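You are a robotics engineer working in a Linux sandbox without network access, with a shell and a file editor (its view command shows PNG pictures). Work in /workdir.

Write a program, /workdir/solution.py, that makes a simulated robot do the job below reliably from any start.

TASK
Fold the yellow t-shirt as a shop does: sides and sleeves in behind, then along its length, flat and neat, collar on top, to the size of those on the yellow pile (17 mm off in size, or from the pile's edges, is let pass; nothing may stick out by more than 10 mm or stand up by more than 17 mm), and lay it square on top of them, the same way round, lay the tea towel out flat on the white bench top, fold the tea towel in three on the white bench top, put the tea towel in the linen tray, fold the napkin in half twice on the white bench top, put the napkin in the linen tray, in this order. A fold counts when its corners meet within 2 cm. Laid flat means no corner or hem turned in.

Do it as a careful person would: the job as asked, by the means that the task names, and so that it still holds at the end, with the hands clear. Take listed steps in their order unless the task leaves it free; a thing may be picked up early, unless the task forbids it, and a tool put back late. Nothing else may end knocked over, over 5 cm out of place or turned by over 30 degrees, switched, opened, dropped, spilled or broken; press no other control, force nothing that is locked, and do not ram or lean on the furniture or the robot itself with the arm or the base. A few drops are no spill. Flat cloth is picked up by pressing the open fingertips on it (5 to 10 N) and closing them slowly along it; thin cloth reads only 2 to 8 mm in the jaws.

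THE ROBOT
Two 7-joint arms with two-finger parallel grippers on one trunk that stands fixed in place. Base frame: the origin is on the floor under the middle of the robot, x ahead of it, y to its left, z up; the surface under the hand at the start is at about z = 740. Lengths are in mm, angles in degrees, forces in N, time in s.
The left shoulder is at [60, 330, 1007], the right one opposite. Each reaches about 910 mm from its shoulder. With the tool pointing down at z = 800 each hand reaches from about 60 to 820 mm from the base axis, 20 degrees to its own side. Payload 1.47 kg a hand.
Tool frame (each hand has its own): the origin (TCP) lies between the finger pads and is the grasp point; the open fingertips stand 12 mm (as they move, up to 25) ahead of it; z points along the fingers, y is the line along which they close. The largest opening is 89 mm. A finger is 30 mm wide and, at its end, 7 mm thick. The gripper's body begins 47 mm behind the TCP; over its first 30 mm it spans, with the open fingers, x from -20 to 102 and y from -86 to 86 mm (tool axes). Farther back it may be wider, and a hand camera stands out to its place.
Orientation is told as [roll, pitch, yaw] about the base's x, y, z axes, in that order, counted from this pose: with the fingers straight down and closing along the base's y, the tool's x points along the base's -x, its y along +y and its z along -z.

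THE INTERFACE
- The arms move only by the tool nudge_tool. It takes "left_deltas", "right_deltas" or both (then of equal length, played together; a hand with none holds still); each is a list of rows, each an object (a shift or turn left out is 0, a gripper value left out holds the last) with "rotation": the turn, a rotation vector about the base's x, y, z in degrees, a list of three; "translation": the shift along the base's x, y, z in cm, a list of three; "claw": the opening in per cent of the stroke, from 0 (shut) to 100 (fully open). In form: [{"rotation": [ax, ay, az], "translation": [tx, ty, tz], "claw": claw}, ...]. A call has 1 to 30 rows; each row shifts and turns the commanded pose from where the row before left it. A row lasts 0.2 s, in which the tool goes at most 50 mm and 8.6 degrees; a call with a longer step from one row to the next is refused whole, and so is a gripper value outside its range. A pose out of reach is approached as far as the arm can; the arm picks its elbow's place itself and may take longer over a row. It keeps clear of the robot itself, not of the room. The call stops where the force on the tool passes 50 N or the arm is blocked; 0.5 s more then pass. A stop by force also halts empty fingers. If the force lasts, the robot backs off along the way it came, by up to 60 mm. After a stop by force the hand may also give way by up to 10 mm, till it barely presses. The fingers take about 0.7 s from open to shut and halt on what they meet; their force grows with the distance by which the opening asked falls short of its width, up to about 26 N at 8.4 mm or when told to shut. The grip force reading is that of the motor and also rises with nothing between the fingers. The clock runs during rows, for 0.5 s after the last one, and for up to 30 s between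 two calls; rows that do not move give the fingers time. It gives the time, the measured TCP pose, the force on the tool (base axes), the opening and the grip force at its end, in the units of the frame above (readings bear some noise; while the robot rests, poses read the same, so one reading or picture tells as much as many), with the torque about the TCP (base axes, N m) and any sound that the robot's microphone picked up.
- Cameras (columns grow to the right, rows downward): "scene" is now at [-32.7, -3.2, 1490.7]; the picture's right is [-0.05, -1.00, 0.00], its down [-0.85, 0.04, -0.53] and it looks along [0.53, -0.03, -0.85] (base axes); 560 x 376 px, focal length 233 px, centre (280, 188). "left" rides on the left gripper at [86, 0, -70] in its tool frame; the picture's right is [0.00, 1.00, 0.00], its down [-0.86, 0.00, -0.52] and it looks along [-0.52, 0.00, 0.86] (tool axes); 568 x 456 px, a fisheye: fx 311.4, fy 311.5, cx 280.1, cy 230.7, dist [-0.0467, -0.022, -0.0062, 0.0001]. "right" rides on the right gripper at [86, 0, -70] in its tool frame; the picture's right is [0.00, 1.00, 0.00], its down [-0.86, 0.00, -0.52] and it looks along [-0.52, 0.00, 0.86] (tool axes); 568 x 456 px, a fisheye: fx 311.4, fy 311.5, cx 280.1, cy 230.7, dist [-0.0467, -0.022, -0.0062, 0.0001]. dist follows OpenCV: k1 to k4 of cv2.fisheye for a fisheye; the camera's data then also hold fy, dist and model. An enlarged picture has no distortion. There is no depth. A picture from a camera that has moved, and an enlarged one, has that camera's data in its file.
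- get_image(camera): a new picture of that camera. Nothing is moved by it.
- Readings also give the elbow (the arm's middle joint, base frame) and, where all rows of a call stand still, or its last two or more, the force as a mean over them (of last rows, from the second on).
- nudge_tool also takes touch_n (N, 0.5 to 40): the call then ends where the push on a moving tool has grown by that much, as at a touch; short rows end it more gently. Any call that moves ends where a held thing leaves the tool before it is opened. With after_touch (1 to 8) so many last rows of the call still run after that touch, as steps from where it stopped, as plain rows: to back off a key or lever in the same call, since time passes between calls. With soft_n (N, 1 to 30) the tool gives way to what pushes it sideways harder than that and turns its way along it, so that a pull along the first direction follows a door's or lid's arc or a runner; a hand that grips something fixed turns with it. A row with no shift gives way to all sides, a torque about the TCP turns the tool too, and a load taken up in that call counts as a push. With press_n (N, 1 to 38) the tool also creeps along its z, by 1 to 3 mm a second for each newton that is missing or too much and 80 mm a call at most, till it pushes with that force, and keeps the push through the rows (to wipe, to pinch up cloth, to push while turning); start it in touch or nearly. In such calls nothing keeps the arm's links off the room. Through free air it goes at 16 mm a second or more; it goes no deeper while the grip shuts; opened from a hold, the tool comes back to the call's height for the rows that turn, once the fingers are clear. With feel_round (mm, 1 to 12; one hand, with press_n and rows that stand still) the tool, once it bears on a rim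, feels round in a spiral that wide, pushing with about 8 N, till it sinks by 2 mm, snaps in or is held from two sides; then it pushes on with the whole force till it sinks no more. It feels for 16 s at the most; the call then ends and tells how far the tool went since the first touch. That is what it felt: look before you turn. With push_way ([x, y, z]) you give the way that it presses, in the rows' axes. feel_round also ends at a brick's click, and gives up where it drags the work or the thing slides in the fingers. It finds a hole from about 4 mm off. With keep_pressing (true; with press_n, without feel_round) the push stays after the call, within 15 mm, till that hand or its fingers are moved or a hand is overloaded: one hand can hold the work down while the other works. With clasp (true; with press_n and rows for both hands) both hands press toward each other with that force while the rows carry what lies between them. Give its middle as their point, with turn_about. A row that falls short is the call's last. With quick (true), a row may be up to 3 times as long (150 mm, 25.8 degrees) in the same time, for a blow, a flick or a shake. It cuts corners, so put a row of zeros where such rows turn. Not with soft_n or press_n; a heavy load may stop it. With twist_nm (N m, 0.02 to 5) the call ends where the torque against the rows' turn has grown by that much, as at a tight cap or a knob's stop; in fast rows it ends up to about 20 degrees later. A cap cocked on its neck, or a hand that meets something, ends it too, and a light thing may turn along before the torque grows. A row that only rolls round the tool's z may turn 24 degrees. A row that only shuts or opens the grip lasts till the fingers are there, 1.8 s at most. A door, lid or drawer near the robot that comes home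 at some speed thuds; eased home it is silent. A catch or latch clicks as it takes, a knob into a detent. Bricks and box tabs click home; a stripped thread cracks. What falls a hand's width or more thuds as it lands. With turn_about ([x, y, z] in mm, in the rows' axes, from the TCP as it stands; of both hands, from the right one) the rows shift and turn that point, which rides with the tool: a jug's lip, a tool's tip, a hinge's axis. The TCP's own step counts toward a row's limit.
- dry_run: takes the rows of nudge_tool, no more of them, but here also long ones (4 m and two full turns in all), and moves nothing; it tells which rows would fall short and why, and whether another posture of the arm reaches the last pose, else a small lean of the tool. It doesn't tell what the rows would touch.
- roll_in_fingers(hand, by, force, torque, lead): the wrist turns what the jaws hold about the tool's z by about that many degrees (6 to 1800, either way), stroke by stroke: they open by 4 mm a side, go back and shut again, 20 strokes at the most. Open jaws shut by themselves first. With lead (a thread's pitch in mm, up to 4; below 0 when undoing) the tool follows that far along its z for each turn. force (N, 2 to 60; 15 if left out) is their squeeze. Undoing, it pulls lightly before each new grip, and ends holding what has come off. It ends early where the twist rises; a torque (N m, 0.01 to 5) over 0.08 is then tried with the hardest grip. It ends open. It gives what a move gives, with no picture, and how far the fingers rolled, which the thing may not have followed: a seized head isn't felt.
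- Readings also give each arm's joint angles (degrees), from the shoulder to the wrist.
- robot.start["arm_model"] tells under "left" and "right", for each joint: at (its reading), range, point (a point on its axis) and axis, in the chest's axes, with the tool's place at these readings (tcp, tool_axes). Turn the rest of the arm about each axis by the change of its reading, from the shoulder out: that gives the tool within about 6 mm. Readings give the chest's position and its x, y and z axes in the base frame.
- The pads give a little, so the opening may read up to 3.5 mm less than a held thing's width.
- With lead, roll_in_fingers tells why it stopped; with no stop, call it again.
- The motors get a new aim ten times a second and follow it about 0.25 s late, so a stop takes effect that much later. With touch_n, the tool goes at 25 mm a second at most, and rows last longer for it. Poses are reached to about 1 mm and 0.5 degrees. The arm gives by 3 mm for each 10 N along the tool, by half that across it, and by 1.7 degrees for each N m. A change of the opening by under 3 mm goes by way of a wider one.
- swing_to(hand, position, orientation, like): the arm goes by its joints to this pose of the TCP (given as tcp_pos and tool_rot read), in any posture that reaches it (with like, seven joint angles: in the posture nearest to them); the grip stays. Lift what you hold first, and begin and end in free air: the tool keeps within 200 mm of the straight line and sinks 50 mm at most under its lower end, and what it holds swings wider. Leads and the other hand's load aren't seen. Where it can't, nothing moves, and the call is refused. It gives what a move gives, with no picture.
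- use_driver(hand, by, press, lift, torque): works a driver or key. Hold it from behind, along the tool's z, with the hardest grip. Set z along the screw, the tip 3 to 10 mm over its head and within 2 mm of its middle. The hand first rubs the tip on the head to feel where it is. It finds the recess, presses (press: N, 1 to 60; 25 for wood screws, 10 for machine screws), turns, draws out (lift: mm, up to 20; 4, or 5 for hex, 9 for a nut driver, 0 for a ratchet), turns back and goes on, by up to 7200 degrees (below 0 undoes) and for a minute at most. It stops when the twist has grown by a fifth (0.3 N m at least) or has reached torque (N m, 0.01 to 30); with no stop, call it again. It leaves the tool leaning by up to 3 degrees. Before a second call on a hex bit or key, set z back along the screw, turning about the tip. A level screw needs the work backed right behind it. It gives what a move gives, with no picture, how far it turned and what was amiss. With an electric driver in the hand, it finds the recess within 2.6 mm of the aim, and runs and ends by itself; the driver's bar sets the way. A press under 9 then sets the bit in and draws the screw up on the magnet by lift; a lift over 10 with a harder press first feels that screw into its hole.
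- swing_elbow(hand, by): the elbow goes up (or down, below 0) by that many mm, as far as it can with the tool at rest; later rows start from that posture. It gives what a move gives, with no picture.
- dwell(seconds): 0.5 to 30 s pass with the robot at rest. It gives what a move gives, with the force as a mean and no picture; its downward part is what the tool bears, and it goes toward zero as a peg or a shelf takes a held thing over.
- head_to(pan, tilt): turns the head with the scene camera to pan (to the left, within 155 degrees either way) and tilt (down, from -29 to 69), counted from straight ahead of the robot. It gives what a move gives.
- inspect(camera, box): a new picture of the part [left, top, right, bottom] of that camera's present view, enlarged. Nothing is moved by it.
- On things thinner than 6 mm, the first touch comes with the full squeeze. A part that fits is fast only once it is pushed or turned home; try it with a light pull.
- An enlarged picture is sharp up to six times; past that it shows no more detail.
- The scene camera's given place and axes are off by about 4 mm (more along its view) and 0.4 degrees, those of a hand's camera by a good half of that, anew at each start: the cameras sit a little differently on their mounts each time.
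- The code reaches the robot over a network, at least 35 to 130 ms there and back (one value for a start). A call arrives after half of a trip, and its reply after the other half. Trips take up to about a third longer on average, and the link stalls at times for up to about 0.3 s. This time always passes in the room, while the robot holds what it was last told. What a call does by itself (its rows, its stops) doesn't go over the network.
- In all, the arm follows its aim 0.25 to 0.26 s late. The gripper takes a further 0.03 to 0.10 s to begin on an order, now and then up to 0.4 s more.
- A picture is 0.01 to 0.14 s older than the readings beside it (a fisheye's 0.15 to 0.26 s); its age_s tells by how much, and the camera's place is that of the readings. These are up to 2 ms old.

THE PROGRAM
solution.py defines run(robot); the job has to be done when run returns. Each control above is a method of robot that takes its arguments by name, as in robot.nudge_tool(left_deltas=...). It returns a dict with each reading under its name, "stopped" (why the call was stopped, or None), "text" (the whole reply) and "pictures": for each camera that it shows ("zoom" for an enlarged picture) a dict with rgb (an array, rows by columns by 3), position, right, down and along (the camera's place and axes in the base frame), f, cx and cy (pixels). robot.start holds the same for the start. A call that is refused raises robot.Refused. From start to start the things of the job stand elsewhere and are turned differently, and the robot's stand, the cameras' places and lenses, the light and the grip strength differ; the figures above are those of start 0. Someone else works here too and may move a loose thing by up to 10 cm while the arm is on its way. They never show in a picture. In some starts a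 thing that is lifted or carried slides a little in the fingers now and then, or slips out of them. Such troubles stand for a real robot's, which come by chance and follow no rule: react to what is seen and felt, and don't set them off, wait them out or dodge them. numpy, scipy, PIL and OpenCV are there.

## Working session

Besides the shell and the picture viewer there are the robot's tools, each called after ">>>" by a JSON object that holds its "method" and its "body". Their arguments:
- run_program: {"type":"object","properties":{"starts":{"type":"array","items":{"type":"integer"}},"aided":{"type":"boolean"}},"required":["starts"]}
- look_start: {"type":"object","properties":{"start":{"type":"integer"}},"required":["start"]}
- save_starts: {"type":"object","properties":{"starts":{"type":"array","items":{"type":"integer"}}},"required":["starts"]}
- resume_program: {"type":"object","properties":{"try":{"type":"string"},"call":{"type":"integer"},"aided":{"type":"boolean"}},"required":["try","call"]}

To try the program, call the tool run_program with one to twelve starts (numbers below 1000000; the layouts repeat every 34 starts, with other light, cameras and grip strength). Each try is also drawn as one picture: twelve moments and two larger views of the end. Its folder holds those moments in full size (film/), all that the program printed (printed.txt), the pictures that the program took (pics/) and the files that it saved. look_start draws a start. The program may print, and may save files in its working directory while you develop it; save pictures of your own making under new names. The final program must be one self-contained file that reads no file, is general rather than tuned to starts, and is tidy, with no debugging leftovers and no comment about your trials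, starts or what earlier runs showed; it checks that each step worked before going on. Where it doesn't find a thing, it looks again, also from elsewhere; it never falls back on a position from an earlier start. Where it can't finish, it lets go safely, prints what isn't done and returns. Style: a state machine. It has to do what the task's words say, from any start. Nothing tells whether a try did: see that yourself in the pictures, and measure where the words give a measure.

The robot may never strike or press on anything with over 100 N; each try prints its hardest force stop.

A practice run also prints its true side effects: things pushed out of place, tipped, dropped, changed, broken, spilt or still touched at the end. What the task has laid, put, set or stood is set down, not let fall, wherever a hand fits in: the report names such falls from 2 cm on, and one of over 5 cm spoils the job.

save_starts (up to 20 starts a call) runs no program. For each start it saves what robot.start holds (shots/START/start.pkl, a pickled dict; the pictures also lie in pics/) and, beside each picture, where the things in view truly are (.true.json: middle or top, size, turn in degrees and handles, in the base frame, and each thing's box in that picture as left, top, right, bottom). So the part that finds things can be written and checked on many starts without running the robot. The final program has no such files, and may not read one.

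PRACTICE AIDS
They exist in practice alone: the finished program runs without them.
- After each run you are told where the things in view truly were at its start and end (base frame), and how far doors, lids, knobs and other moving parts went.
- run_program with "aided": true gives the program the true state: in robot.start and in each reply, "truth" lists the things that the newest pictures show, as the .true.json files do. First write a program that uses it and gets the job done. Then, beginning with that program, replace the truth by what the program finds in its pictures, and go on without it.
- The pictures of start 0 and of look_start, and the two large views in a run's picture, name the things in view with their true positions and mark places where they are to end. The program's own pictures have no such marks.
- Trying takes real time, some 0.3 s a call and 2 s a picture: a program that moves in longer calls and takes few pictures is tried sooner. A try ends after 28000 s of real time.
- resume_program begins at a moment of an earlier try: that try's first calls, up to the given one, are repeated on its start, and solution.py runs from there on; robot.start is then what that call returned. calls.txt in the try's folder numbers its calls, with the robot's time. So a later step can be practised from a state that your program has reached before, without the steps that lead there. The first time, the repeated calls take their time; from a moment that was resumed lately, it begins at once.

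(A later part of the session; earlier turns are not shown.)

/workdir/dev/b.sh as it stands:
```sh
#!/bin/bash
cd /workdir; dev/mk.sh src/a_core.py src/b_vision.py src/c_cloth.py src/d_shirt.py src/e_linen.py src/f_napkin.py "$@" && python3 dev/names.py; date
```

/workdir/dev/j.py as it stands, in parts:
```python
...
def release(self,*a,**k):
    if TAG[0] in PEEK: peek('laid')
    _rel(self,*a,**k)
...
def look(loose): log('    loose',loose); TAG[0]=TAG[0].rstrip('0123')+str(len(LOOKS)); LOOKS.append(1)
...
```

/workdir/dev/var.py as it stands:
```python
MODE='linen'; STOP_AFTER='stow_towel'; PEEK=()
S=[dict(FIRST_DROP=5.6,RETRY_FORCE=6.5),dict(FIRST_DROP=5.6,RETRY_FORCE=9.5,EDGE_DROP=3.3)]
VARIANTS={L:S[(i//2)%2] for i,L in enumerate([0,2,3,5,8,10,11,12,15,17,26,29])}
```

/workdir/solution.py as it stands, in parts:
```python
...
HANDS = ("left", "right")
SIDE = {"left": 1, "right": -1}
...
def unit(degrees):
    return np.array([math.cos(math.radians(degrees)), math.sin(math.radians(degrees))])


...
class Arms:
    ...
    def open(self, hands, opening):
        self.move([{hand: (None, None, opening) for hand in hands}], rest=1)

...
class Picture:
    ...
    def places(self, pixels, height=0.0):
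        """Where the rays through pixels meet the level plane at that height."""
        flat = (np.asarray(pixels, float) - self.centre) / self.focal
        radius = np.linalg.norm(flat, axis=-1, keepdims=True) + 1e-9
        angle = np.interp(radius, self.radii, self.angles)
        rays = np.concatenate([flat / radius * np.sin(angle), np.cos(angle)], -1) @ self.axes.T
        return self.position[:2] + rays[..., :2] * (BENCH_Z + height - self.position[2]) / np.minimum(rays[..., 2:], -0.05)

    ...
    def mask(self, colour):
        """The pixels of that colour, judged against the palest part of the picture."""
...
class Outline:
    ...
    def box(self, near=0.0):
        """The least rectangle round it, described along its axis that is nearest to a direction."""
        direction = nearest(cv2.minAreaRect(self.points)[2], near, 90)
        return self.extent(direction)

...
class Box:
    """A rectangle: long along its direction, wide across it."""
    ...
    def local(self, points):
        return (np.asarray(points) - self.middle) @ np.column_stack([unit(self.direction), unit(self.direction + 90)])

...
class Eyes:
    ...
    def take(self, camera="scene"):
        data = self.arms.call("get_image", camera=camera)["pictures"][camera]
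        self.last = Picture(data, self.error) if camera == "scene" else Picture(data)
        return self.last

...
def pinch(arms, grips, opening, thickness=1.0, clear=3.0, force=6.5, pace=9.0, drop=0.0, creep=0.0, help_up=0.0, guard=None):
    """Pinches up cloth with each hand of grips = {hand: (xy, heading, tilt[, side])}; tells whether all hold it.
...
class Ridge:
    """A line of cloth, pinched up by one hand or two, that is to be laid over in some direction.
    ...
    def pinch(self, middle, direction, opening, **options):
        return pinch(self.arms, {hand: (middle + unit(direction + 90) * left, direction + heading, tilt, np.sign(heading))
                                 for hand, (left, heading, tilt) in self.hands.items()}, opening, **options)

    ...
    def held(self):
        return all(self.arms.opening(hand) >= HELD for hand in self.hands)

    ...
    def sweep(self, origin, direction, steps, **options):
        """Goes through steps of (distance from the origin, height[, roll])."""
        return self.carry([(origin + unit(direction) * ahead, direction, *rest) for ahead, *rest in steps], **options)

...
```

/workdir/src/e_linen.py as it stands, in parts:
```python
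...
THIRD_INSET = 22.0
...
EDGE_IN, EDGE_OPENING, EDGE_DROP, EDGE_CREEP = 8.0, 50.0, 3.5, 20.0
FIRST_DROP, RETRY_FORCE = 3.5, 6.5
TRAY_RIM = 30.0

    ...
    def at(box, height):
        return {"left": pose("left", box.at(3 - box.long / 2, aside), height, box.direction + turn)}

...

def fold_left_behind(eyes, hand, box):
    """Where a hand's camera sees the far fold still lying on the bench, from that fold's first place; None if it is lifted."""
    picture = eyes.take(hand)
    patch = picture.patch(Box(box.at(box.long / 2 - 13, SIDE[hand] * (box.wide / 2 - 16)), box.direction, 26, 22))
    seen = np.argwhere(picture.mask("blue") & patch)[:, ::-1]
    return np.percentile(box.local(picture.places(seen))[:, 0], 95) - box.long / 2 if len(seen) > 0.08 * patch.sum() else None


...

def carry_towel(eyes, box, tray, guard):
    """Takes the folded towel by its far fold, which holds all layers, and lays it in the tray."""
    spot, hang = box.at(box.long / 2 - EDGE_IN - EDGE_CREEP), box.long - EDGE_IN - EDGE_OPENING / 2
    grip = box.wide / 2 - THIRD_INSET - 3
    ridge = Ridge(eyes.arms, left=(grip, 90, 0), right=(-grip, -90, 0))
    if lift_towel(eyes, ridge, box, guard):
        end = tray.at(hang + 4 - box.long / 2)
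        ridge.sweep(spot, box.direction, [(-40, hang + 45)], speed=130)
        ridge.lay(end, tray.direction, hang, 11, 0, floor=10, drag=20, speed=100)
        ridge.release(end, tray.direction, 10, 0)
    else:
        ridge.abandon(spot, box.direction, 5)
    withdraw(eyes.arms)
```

```bash
cd /workdir && cat src/c_cloth.py && sed -n 132,175p src/g_job.py
```

```text
# ---------------------------------------------------------------- handling cloth

def pinch(arms, grips, opening, thickness=1.0, clear=3.0, force=6.5, pace=9.0, drop=0.0, creep=0.0, help_up=0.0, guard=None):
    """Pinches up cloth with each hand of grips = {hand: (xy, heading, tilt[, side])}; tells whether all hold it.

    The jaws close by pace a row and try again while they are empty. At the edge of a stack, the finger on that
    side (1 is the right) stays lower by drop, and the hand creeps away from that side. Where only one hand
    holds, it rises by help_up, so that the other finds a wrinkle to take.
    """
    def at(hand, height, width):
        xy, heading, tilt, side = (*grips[hand], 0)[:4]
        xy = xy + unit(heading + 90 * side) * creep * (1 - width / opening)
        return pose(hand, xy, height, heading, tilt, side * math.degrees(math.asin(drop / max(width + 7, 20))), opening)

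    def above(height):
        return {hand: (*at(hand, height, opening), opening) for hand in grips}

    def closing(hand, wide):
        widths = np.linspace(wide, 5 + 0.6 * thickness, max(1, round((wide - 4) / pace)) + 1)
        poses = [at(hand, 0, width) for width in widths]
        return [{"translation": [*(after[0] - before[0])[:2] / 10, -0.01], "claw": claw(width),
                 "rotation": Rotation.from_matrix(after[1] @ before[1].T).as_rotvec(degrees=True).tolist()}
                for before, after, width in zip(poses, poses[1:], widths[1:])] + [{"translation": [0, 0, -0.01]}]

    for hand, goal in above(70).items():
        if length(arms.position(hand) - goal[0]) > 120:
            arms.swing(hand, goal)
    arms.move([above(70)], rest=2)
    if guard:
        guard()
    for tries_left in (2, 1, 0):
        arms.move([above(thickness + clear)], speed=130, rest=2)
        if arms.play({hand: [STILL] * (6 + int(clear // 3)) + closing(hand, opening) for hand in grips}, press_n=force):
            wide = max(arms.opening(hand) for hand in grips)
            arms.play({hand: [STILL] * 4 + closing(hand, wide) for hand in grips}, press_n=force)
        arms.play({hand: [STILL, {"claw": 0}, STILL] for hand in grips}, press_n=2.5)
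        holding = [hand for hand in grips if arms.opening(hand) >= HELD]
        grips = {hand: grip for hand, grip in grips.items() if hand not in holding}
        if not grips:
            return True
        arms.move([{hand: (arms.position(hand) + [0, 0, 6], None, 22) for hand in grips}], rest=1)
        if holding and help_up and tries_left:
            arms.shift(holding, (0, 0, help_up), speed=100)
            help_up, opening = 0, min(opening, 44)
        arms.move([above(35)], rest=2)
    return False


def rub(arms, hand, route, height, force, heading=None, opening=STROKE, speed=60):
    """Slides a thing through a route of (place, direction), with the open fingertips pressed on it."""
    far, facing = max(route, key=lambda step: length(step[0] - SHOULDER[hand][:2]))
    heading = bearing(far - SHOULDER[hand][:2]) if heading is None else facing + heading
    axes = pose(hand, far, height + 30, heading, opening=opening)[1]

    def at(xy, direction, z):
        turned = Rotation.from_euler("z", direction - facing, degrees=True).as_matrix() @ axes
        return np.array([xy[0], xy[1], z]) - turned[:, 2] * tip_ahead(opening), turned, opening

    arms.swing(hand, at(*route[0], BENCH_Z + height + 70))
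    arms.move([{hand: at(*route[0], BENCH_Z + height + 8 + 15 * abs(axes[2, 0]))}], rest=2)
    arms.shift([hand], (0, 0, -height - 20), touch_n=min(force, 3.0))
    if force > 3:
        arms.play({hand: [STILL] * 5}, press_n=force, push_way=[0, 0, -1])
    z = arms.tip(hand)[2]
    arms.move([{hand: at(*step, z)[:2]} for step in route[1:]], speed=speed, turn=15, press_n=force, push_way=[0, 0, -1])
    arms.shift([hand], (0, 0, 70), speed=150)


def withdraw(arms, apart=70):
    arms.shift(HANDS, (0, apart, 60), speed=240)
    arms.stow()


class Ridge:
    """A line of cloth, pinched up by one hand or two, that is to be laid over in some direction.

    Each hand has (its place to the left of the ridge's middle, its heading from that direction, its tilt).
    """

    def __init__(self, arms, **hands):
        self.arms, self.hands = arms, hands

    def poses(self, middle, direction, height, roll=0.0, opening=3.0):
        """A roll leans the hands forward, so that the fingers trail."""
        return {hand: pose(hand, middle + unit(direction + 90) * left, height, direction + heading, tilt,
                           roll * np.sign(heading), opening) for hand, (left, heading, tilt) in self.hands.items()}

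    def pinch(self, middle, direction, opening, **options):
        return pinch(self.arms, {hand: (middle + unit(direction + 90) * left, direction + heading, tilt, np.sign(heading))
                                 for hand, (left, heading, tilt) in self.hands.items()}, opening, **options)

    def abandon(self, middle, direction, height):
        """Lets go of a ridge that not every hand has caught."""
        self.carry([(middle, direction, height)])
        self.release(middle, direction, height, 0, ahead=0)

    def held(self):
        return all(self.arms.opening(hand) >= HELD for hand in self.hands)

    def tauten(self, middle, direction, height, most, force):
        """Draws the hands apart, each by that much at most, till the cloth pulls with that force."""
        self.hands = {hand: (left + np.sign(left) * most, *rest) for hand, (left, *rest) in self.hands.items()}
        self.carry([(middle, direction, height)], touch_n=force)
        self.hands = {hand: ((self.arms.tip(hand)[:2] - middle) @ unit(direction + 90) - np.sign(left) * 4, *rest)
                      for hand, (left, *rest) in self.hands.items()}

    def carry(self, steps, **options):
        """Goes through steps of (middle, direction, height[, roll])."""
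        return self.arms.move([self.poses(*step) for step in steps], **options)

    def sweep(self, origin, direction, steps, **options):
        """Goes through steps of (distance from the origin, height[, roll])."""
        return self.carry([(origin + unit(direction) * ahead, direction, *rest) for ahead, *rest in steps], **options)

    def lay(self, end, direction, hang, height, roll, floor=0.0, drag=30.0, speed=130):
        """Lays the hanging cloth out so that it trails behind the ridge, which comes to rest at the end."""
        start = -hang - drag
        self.sweep(end, direction, [(start - 10, floor + hang + 30, roll)], speed=150)
        self.sweep(end, direction, [(start + 15, floor + hang - 15, roll), (22 - hang, floor + hang - 22, roll),
                                    (-45, max(height, floor + 45), roll), (0, height, roll)], speed=speed)

    def release(self, end, direction, height, roll, opening=24.0, ahead=25.0):
        poses = self.poses(end, direction, height, roll, opening)
        self.arms.move([{hand: (*goal, opening) for hand, goal in poses.items()}], rest=2)
        self.sweep(end, direction, [(ahead, height + 20, roll, opening), (1.3 * ahead, height + 90, roll / 2, opening)], speed=180)


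            raise Failed("the pile has not followed the hand")

    def fold_shirt(self):
        seen, known = narrowed_frame(self.eyes.find("t-shirt", "yellow", 7, self.shirt.middle)), self.shirt
        if seen.measures((known.long - 10, known.long + 10), (known.wide - 10, known.wide + 10)):
            self.shirt = seen
        if not fold_onto_pile(self.arms, self.shirt, self.pile, self.guard("t-shirt", "yellow", self.shirt)):
            raise Failed("the t-shirt was not held")
        withdraw(self.arms)
        if not find_stack(self.eyes, self.pile).measures((190, 300), (150, 280)):
            raise Failed("the t-shirt does not lie on the pile")

    def pat_shirt(self):
        self.arms.stow()
        pat_fold(self.arms, self.pile)
        pat_shoulders(self.arms, self.pile)
        self.arms.stow(["left"])
        stack = find_stack(self.eyes, self.pile)
        self.note(stack.long < self.pile.long + 25 and stack.wide < self.pile.wide + 25,
                  f"the t-shirt and its pile measure {stack.long:.0f} by {stack.wide:.0f} mm")

    def return_pile(self):
        obstacles = self.eyes.find("napkin", "pink").points[::4]
        for _ in range(7):
            leg = next_leg(self.pile, self.pile_home, obstacles)
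            if leg is None or self.pile.near(self.pile_home, 30, 16):
                break
            push_pile(self.arms, self.pile, leg)
            stack = find_stack(self.eyes, leg)
            self.pile = leg.moved(stack.middle, stack.direction)
        if not self.pile.near(self.pile_home, 44, 26):
            raise Failed("the pile is not back in its place")

    # ---- the tea towel

    def spread_towel(self):
        if self.lane is None:
            self.tray = find_tray(self.eyes)
            self.lane = towel_lane(self.eyes.find("napkin", "pink"), self.tray, self.pile)
        pull_apart(self.arms, self.eyes.find("tea towel", "blue", 5), self.lane)
        triangle = self.eyes.scan("blue", 2)
        if triangle is None:
            raise Failed("the tea towel is not in sight")
        hang_and_lay(self.arms, triangle, np.array([max(295, self.front + 10), self.lane]))
```

```bash
cd /workdir && cat src/f_napkin.py; cat view/r44.txt | cut -c1-200 | head -120
```

```text
# ---------------------------------------------------------------- the napkin

NAPKIN_SIZE = 270.0
SLIDE_AT = (15.0, 100.0)
HALF_INSET = 22.0
HALF_OPENING, HALF_FORCE, HALF_PACE = 78.0, 8.0, 11.0
HALF_ROLL, HALF_DRAG, HALF_END = 48.0, 35.0, -20.0
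BRINK_Y = -595.0            # here the robot's plate leaves the bench's front edge free
OVERHANG = 24.0
TIP_GAP = 1.0               # between the fingertips and the front edge
TAKE_ROLL = 70.0
RUB_FORCE, RUB_AT, RUB_BACK, RUB_SPEED = 3.0, 25.0, 8.0, 28.0
QUARTER_AT = 45.0           # from the open side to the hand
QUARTER_APEX, QUARTER_ROLL, QUARTER_SHORT = 95.0, 35.0, 7.0
CREASE_ROLL, CREASE_DRAG, CREASE_ASIDE = 40.0, 55.0, 30.0


def find_flat_napkin(eyes):
    """The box of the flat napkin, as the mean of two looks from opposite sides."""
    rough = eyes.find("napkin", "pink")
    outlines = [choose(eyes.from_above("right", rough.middle, 0, 400, heading).outlines("pink"), rough.middle) or rough
                for heading in (90, -90)]
    boxes = [outline.sides(outline.box()) for outline in outlines]
    boxes = [box for box in boxes if box.measures(*[(NAPKIN_SIZE - 9, NAPKIN_SIZE + 9)] * 2)] or boxes
    return boxes[0].toward(boxes[-1], 0.5)


def folding_place(front, pile):
    """Where both hands can stand on the napkin, clear of the pile."""
    x, rim = front + NAPKIN_SIZE / 2 + 12, pile.rim()
    near = rim[rim[:, 0] < x + NAPKIN_SIZE / 2 + 100]
    return Box((x, max([-270.0, *near[:, 1] + 110])), 0, NAPKIN_SIZE, NAPKIN_SIZE)


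def slide_napkin(arms, box, place):
    route = [box, place.moved((place.middle[0], min(box.middle[1] + 50, place.middle[1]))), place]
    rub(arms, "right", [(step.at(*SLIDE_AT), step.direction) for step in route], 0, 2.0, heading=-90, speed=RUB_SPEED)


def fold_in_half(arms, box, guard):
    """Lifts the napkin by its middle line and lays it down double, with the crease on the left."""
    grip, direction, hang = box.long / 2 - HALF_INSET, box.direction + 90, (box.wide - HALF_OPENING) / 2 + 6
    ridge = Ridge(arms, left=(grip, -90, 0), right=(-grip, -90, 0))
    if ridge.pinch(box.middle, direction, HALF_OPENING, force=HALF_FORCE, pace=HALF_PACE, help_up=45, guard=guard):
        end = box.middle + [0, HALF_END]
        ridge.sweep(box.middle, direction, [(0, 50), (-20, hang + 45)], speed=130)
        ridge.lay(end, 90, hang, 4, HALF_ROLL, drag=HALF_DRAG)
        ridge.release(end, 90, 3, HALF_ROLL)
    else:
        ridge.abandon(box.middle, direction, 4)
    withdraw(arms, apart=0)


def find_folded(eyes, xy, height, front=None):
    """The box of the folded napkin; given the front edge, only of its part on the bench."""
    picture = eyes.from_above("right", xy, height, 300)
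    if front is not None:
        picture.hide(Box((front - 97, xy[1]), 0, 200, 500))
    outline = choose(picture.outlines("pink", height, 2500), xy) or eyes.find("napkin", "pink", height)
    return outline.sides(outline.box())


def slide_to_brink(arms, box, end):
    """Slides the folded napkin along the front edge and then over it, each time with the hand on the leading side."""
    if abs(box.middle[1] - end.middle[1]) > 35:
        level = end.moved((box.middle[0], end.middle[1]))
        rub(arms, "right", [(step.at(RUB_BACK, RUB_AT - box.wide / 2), step.direction) for step in (box, level)], 2, RUB_FORCE,
            heading=-90, speed=RUB_SPEED)
        box = level
    rub(arms, "right", [(step.at(OVERHANG + 30 - box.long / 2), step.direction) for step in (box, end)], 12, RUB_FORCE,
        heading=0, opening=min(box.wide - 45, STROKE), speed=RUB_SPEED)


def take_overhang(arms, box, front, left, height):
    """Takes the end that sticks out between level jaws; gives the fingertips' place."""
    end = box.at(-box.long / 2, left)
    spot = end + unit(box.direction) * (front - TIP_GAP - end[0])
    axes = orient(box.direction - 90, 0, TAKE_ROLL)

    def at(back, up):
        return {"right": (np.r_[spot - unit(box.direction) * back, BENCH_Z + height + up] - axes[:, 2] * tip_ahead(10), axes, 48)}

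    arms.swing("right", at(55, 120)["right"])
    arms.move([at(55, 0)], rest=1)
    arms.move([at(8, 0)], speed=100)
    arms.move([at(0, 0)], touch_n=4)
    arms.play({"right": [{"claw": claw(width), "translation": [0, 0, 0.001]} for width in (36, 26, 16, 9)] + [{"claw": 0}, STILL]})
    if arms.opening("right") < HELD:
        arms.open(["right"], 48)
        arms.move([at(55, 0), at(55, 120)])
        raise Failed("the napkin's end was not caught")
    return arms.tip("right")[:2]


def fold_over(arms, box, front):
    """Turns the near end of the halved napkin over onto its far end."""
    spot = take_overhang(arms, box, front, QUARTER_AT - box.wide / 2, 0)
    way = -2 * box.local(spot)[0] - QUARTER_SHORT
    ridge = Ridge(arms, right=(0, -90, 0))
    ridge.sweep(spot, box.direction, [(0.02 * way, 12, 10 - TAKE_ROLL), (0.13 * way, 45, -30), (0.42 * way, QUARTER_APEX, -5),
                                      (0.7 * way, 0.8 * QUARTER_APEX, QUARTER_ROLL / 2), (0.92 * way, 35, QUARTER_ROLL),
                                      (way, 7, QUARTER_ROLL)], speed=110)
    ridge.release(spot + unit(box.direction) * way, box.direction, 6, QUARTER_ROLL)


def carry_napkin(arms, box, front, tray, floor=12.0):
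    """Takes the folded napkin by its second crease, which holds all layers, and lays it on the towel."""
    spot = take_overhang(arms, box, front, 0, 2)
    hang = box.long / 2 - box.local(spot)[0]
    ridge, end, toward = Ridge(arms, right=(0, 90, 0)), tray.at(0, box.long / 2 - hang - CREASE_ASIDE), tray.direction - 90
    ridge.sweep(spot, box.direction + 180, [(-5, 20, TAKE_ROLL - 10), (-50, 90, 35), (-130, hang + 130, 20)], speed=130)
    ridge.sweep(end, toward, [(-hang, hang + 130, 20)], speed=170)
    ridge.lay(end, toward, hang, floor + 5, CREASE_ROLL, floor=floor, drag=CREASE_DRAG, speed=100)
    ridge.release(end, toward, floor + 4, CREASE_ROLL, opening=32)


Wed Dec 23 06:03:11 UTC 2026

L 0 first_drop=5.6 retry_force=6.5 p(r3 ) p(r1.9 ) p(l3.1 ) p(l2.4 )
  spread_t [139/536] (581,103) -3.1deg 442x290 1 12
    hem (582.3,103.3) -3.26deg 442x290 moved 1.4 -0.1 p(l2.3 r2.5)
  fold_t [188/620] (429,110) -3.0deg 147x296 [[-69,-141],[-68,151],[76,148],[75,-140]] top 12
  fetch_tray [214/662] (672,82) -0.5deg 210x349 p(l6.2 r7.6)
    loose {'right': (-1.048517883840674)} p(r2.4 )
    loose {'right': (-10.090431378536174)} p(r2.4 )
    loose {'right': (-18.9114426227314)}
  stow_t [289/937] (672,82) -0.5deg 210x349 [[-204,40],[-89,169],[68,145],[68,-137]] top 55
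  >> Not done: draw the napkin near; fold the napkin in half; fold the napkin in half again; put the napkin in the tray; put the tray back.
  >> Not neat: the tea towel hangs over the tray's rim.
  >> Not neat: the tea towel's folds have shifted.

L 2 first_drop=5.6 retry_force=6.5 p(r4.9 ) p(r2.7 ) p(l2.4 ) p(l2 )
  spread_t [144/602] (594,63) -0.5deg 437x288 1 13
    hem (595.9,62.6) 0.84deg 437x288 moved 1.4 1.3 p(l2.3 r2.5)
  fold_t [193/699] (447,60) 0.7deg 146x299 [[-71,-138],[-69,155],[74,139],[66,-139]] top 16
  fetch_tray [217/735] (678,60) -0.0deg 208x345 p(l9.5 r2.5)
    loose {'right': (-1.16444646984381)} p(r1.8 )
    loose {'right': (-14.475523613870543)} p(r6.5 )
    loose {'right': (-10.792969414670104)}
  stow_t [295/1052] (678,60) -0.0deg 208x345 [[-189,5],[-62,162],[81,143],[72,-133]] top 51
  >> Not done: draw the napkin near; fold the napkin in half; fold the napkin in half again; put the napkin in the tray; put the tray back.
  >> Not neat: the tea towel hangs over the tray's rim.
  >> Not neat: the tea towel's folds have shifted.

L 3 first_drop=5.6 retry_force=9.5 edge_drop=3.3 p(r4.1 ) p(r3.3 ) p(l5.7 ) p(l2.1 )
  spread_t [148/630] (599,57) 0.1deg 441x289 1 12
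    hem (600.5,57.1) 1.07deg 441x289 moved 1.4 1 p(l2.3 r2.2)
  fold_t [197/737] (451,51) 0.5deg 148x300 [[-71,-140],[-69,150],[70,142],[67,-139]] top 16
  fetch_tray [221/766] (676,61) 0.3deg 210x350 p(l8.1 r3)
    loose {'right': (-8.30747023905208)} p(r3.3 )
    loose {'right': (-10.522437454340341)} p(r3.3 )
    loose {'right': (-1.783050686225323)}
  stow_t [296/1017] (676,61) 0.3deg 210x350 [[-201,10],[-80,169],[67,143],[72,-119]] top 56
  >> Not done: draw the napkin near; fold the napkin in half; fold the napkin in half again; put the napkin in the tray; put the tray back.
  >> Not neat: the tea towel hangs over the tray's rim.
  >> Not neat: the tea towel's folds have shifted.

L 5 first_drop=5.6 retry_force=9.5 edge_drop=3.3 p(r4.8 ) p(r1.9 ) p(l3.7 ) p(l1.9 )
  spread_t [149/700] (584,77) -2.4deg 440x292 1 10
    hem (585.4,77.2) -2.71deg 440x292 moved 1.4 -0.3 p(l2.4 r2.3)
  fold_t [197/807] (436,83) -2.4deg 146x297 [[-70,-140],[-67,152],[74,146],[72,-141]] top 13
  fetch_tray [224/839] (669,60) -0.1deg 209x350 p(l8.2 r11.3)
    loose {'right': (-3.6281789925978813)} p(r2.7 )
    loose {'right': (-1.265988963982437)} p(r2.9 )
    loose {'right': (-1.257366546612289)}
  stow_t [302/1113] (669,60) -0.1deg 209x350 [[-216,50],[-78,173],[71,145],[55,-136]] top 48
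  >> Not done: draw the napkin near; fold the napkin in half; fold the napkin in half again; put the napkin in the tray; put the tray back.
  >> Not neat: the tea towel hangs over the tray's rim.
  >> Not neat: the tea towel's folds have shifted.

L 8 first_drop=5.6 retry_force=6.5 p(r4.7 ) p(r3.1 ) p(l10.1 ) p(l2.2 )
  spread_t [140/645] (591,60) 0.5deg 437x288 1 12
    hem (592.8,59.8) 1.51deg 437x288 moved 1.3 1 p(l2.7 r2.7)
  fold_t [187/747] (446,55) 1.4deg 146x297 [[-70,-142],[-69,151],[70,142],[67,-139]] top 16
  fetch_tray [211/778] (669,61) 0.5deg 206x344 p(l6.6 r12.4)
    loose {}
  stow_t [258/917] (669,61) 0.5deg 206x344 [[-68,-161],[-96,132],[69,138],[89,-141]] top 31
  >> Not done: draw the napkin near; fold the napkin in half; fold the napkin in half again; put the napkin in the tray; put the tray back.

L 10 first_drop=5.6 retry_force=6.5 p(r3.9 ) p(r2.2 ) p(l4.4 ) p(l4.7 )
  spread_t [148/667] (597,70) -1.4deg 438x290 1 11
    hem (597.5,70) -1.07deg 438x290 moved 0.4 0.3 p(l2.3 r2.5)
  fold_t [195/775] (448,71) -1.3deg 146x295 [[-71,-141],[-70,151],[73,142],[65,-138]] top 13
  fetch_tray [221/809] (671,60) 0.2deg 211x351 p(l7.7 r9.6)
    loose {}
  stow_t [266/973] (671,60) 0.2deg 211x351 [[-69,-158],[-99,132],[84,143],[85,-139]] top 27
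  >> Not done: draw the napkin near; fold the napkin in half; fold the napkin in half again; put the napkin in the tray; put the tray back.
  >> Not neat: the tea towel's folds have shifted.

L 11 first_drop=5.6 retry_force=9.5 edge_drop=3.3 p(r4.6 ) p(r1.9 ) p(l5.5 ) p(l2 )
  spread_t [138/665] (587,77) -2.0deg 439x290 1 11
    hem (588.8,77) -0.72deg 439x290 moved 1.6 1.3 p(l2.3 r2.4)
  fold_t [184/768] (439,77) -0.2deg 146x298 [[-71,-137],[-66,151],[77,143],[70,-145]] top 13
  fetch_tray [211/805] (672,65) -0.2deg 210x349 p(l10.2 r5.7)
    loose {'right': (-1.4220675206377393)} p(r5.9 )
    loose {'right': (-12.764040725414617)} p(r4.6 )
    loose {'right': (-11.012632999480793)}
  stow_t [296/1142] (672,65) -0.2deg 210x349 [[-150,-65],[-58,167],[84,142],[94,-138]] top 51
  >> Not done: draw the napkin near; fold the napkin in half; fold the napkin in half again; put the napkin in the tray; put the tray back.
  >> Not neat: the tea towel hangs over the tray's rim.
  >> Not neat: the tea towel's folds have shifted.

L 12 first_drop=5.6 retry_force=9.5 edge_drop=3.3 p(r4.7 ) p(r3.9 ) p(l7.5 ) p(l2.1 )
  spread_t [143/622] (594,60) 0.4deg 437x288 1 12
    hem (594.6,60.3) 1.85deg 437x288 moved 0.6 1.5 p(l2.3 r2.4)
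  fold_t [192/729] (448,53) 1.5deg 146x298 [[-72,-138],[-68,152],[71,142],[66,-139]] top 16
  fetch_tray [222/773] (673,61) -0.2deg 208x346 p(l10.4 r5.1)
    loose {'right': (-1.4493488716323242)} p(r1.9 )
    loose {'right': (-9.376862649433953)} p(r2 )
    loose {'right': (-14.628830082455892)}
  stow_t [300/1083] (673,61) -0.2deg 208x346 [[-151,-49],[-52,173],[87,139],[56,-135]] top 50
  >> Not done: draw the napkin near; fold the napkin in half; fold the napkin in half again; put the napkin in the tray; put the tray back.
  >> Not neat: the tea towel hangs over the tray's rim.
  >> Not neat: the tea towel's folds have shifted.

L 15 first_drop=5.6 retry_force=6.5 p(r5.2 ) p(r2.9 ) p(l4.5 ) p(l1.8 )
  spread_t [137/583] (595,67) -1.1deg 437x289 1 13
    hem (596.2,67.3) -0.30deg 437x289 moved 0.9 0.8 p(l2.6 r2.4)
  fold_t [184/671] (447,66) -0.4deg 145x297 [[-70,-140],[-66,152],[72,142],[67,-140]] top 14
  fetch_tray [211/712] (668,58) 0.2deg 208x348 p(l7.3 r2.1)
    loose {'right': (-9.847131867846663)} p(r2.3 )
    loose {'right': (-21.048064560791794)} p(r2.7 )
    loose {'right': (-22.648577598645034)}
  stow_t [283/987] (668,58) 0.2deg 208x348 [[-225,7],[-65,194],[66,143],[53,-120]] top 47
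  >> Not done: draw the napkin near; fold the napkin in half; fold the napkin in half again; put the napkin in the tray; put the tray back.
  >> Not neat: the tea towel hangs over the tray's rim.
  >> Not neat: the tea towel's folds have shifted.

L 17 first_drop=5.6 retry_force=6.5 p(r4 ) p(r2.9 ) p(l5 ) p(l1.9 )
  spread_t [132/591] (595,59) 1.2deg 439x289 1 12
    hem (596.7,59.3) 1.87deg 439x289 moved 1.2 0.7 p(l2.3 r2.5)
  fold_t [178/693] (448,54) 2.4deg 146x296 [[-73,-137],[-68,151],[71,144],[65,-138]] top 16
  fetch_tray [207/732] (673,64) -0.1deg 209x348 p(l10 r7.8)
    loose {'right': (-1.2308250059215737)} p(r2.5 )
    loose {'right': (-1.5519929465369842)} p(r3.4 )
    loose {'right': (-4.388783197654561)}
```

```bash
cd /workdir && cp -r src keep/src_r44 && python3 - <<'E'
s=open('src/e_linen.py').read()
a=s.index('def fold_left_behind'); 
s=s[:a]+'''def fold_left_behind(eyes, hand, box, left):
    """Where a hand's camera sees the far fold still lying on the bench, from that fold's first place; None if it is lifted."""
    picture = eyes.take(hand)
    patch = picture.patch(Box(box.at(box.long / 2 - 13, left + 9 * SIDE[hand]), box.direction, 26, 22))
    seen = np.argwhere(picture.mask("blue") & patch)[:, ::-1]
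    return np.percentile(box.local(picture.places(seen))[:, 0], 95) - box.long / 2 if len(seen) > 0.08 * patch.sum() else None


def lift_towel(eyes, ridge, box, guard):
    """Lifts the folded towel's far side, and tells whether it is held. A hand that has the top layer only grips anew."""
    def pinch_at(own, offset, **options):
        return own.pinch(box.at(box.long / 2 + offset - EDGE_IN), box.direction, EDGE_OPENING, thickness=2, clear=10, pace=4.5,
                         drop=options.pop("drop", EDGE_DROP), creep=EDGE_CREEP, **options)

    spot = box.at(box.long / 2 - EDGE_IN - EDGE_CREEP)
    if not pinch_at(ridge, 0, guard=guard, drop=FIRST_DROP):
        return False
    for tries_left in (1, 0):
        ridge.sweep(spot, box.direction, [(-10, 50)], speed=130, rest=1)
        loose = {hand: offset for hand in HANDS if (offset := fold_left_behind(eyes, hand, box, ridge.hands[hand][0])) is not None}
        look(loose)
        if not (loose and tries_left):
            return True
        ridge.sweep(spot, box.direction, [(0, 6)], speed=100)
        for hand, offset in loose.items():
            left, *rest = ridge.hands[hand]
            Ridge(ridge.arms, **{hand: (left, *rest)}).release(spot + unit(box.direction) * offset, box.direction, 5, 0)
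            ridge.hands[hand] = (left - SIDE[hand] * RETRY_IN, *rest)
            if not pinch_at(Ridge(ridge.arms, **{hand: ridge.hands[hand]}), offset):
                return False


'''+s[s.index('def carry_towel'):]
s=s.replace("grip = box.wide / 2 - THIRD_INSET - 3\n","grip = box.wide / 2 - EDGE_INSET\n")
s=s.replace("FIRST_DROP, RETRY_FORCE = 3.5, 6.5\n","FIRST_DROP, RETRY_IN, EDGE_INSET = 3.5, 36.0, 38.0\n")
open('src/e_linen.py','w').write(s)
open('dev/var.py','w').write('''MODE='linen'; STOP_AFTER='stow_towel'; PEEK=()
S=[dict(FIRST_DROP=5.6,RETRY_IN=36.0),dict(FIRST_DROP=2.7,RETRY_IN=36.0),dict(FIRST_DROP=5.6,RETRY_IN=18.0,EDGE_INSET=41.0)]
VARIANTS={L:S[i%3] for i,L in enumerate([0,2,3,5,8,10,11,12,15,17,26,29])}
''')
E
dev/b.sh src/g_job.py dev/hook.py dev/j.py dev/var.py && python3 -c "import ast;ast.parse(open('solution.py').read())" && python3 -m pyflakes solution.py 2>/dev/null | head
```

```text
built
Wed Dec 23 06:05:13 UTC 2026
```

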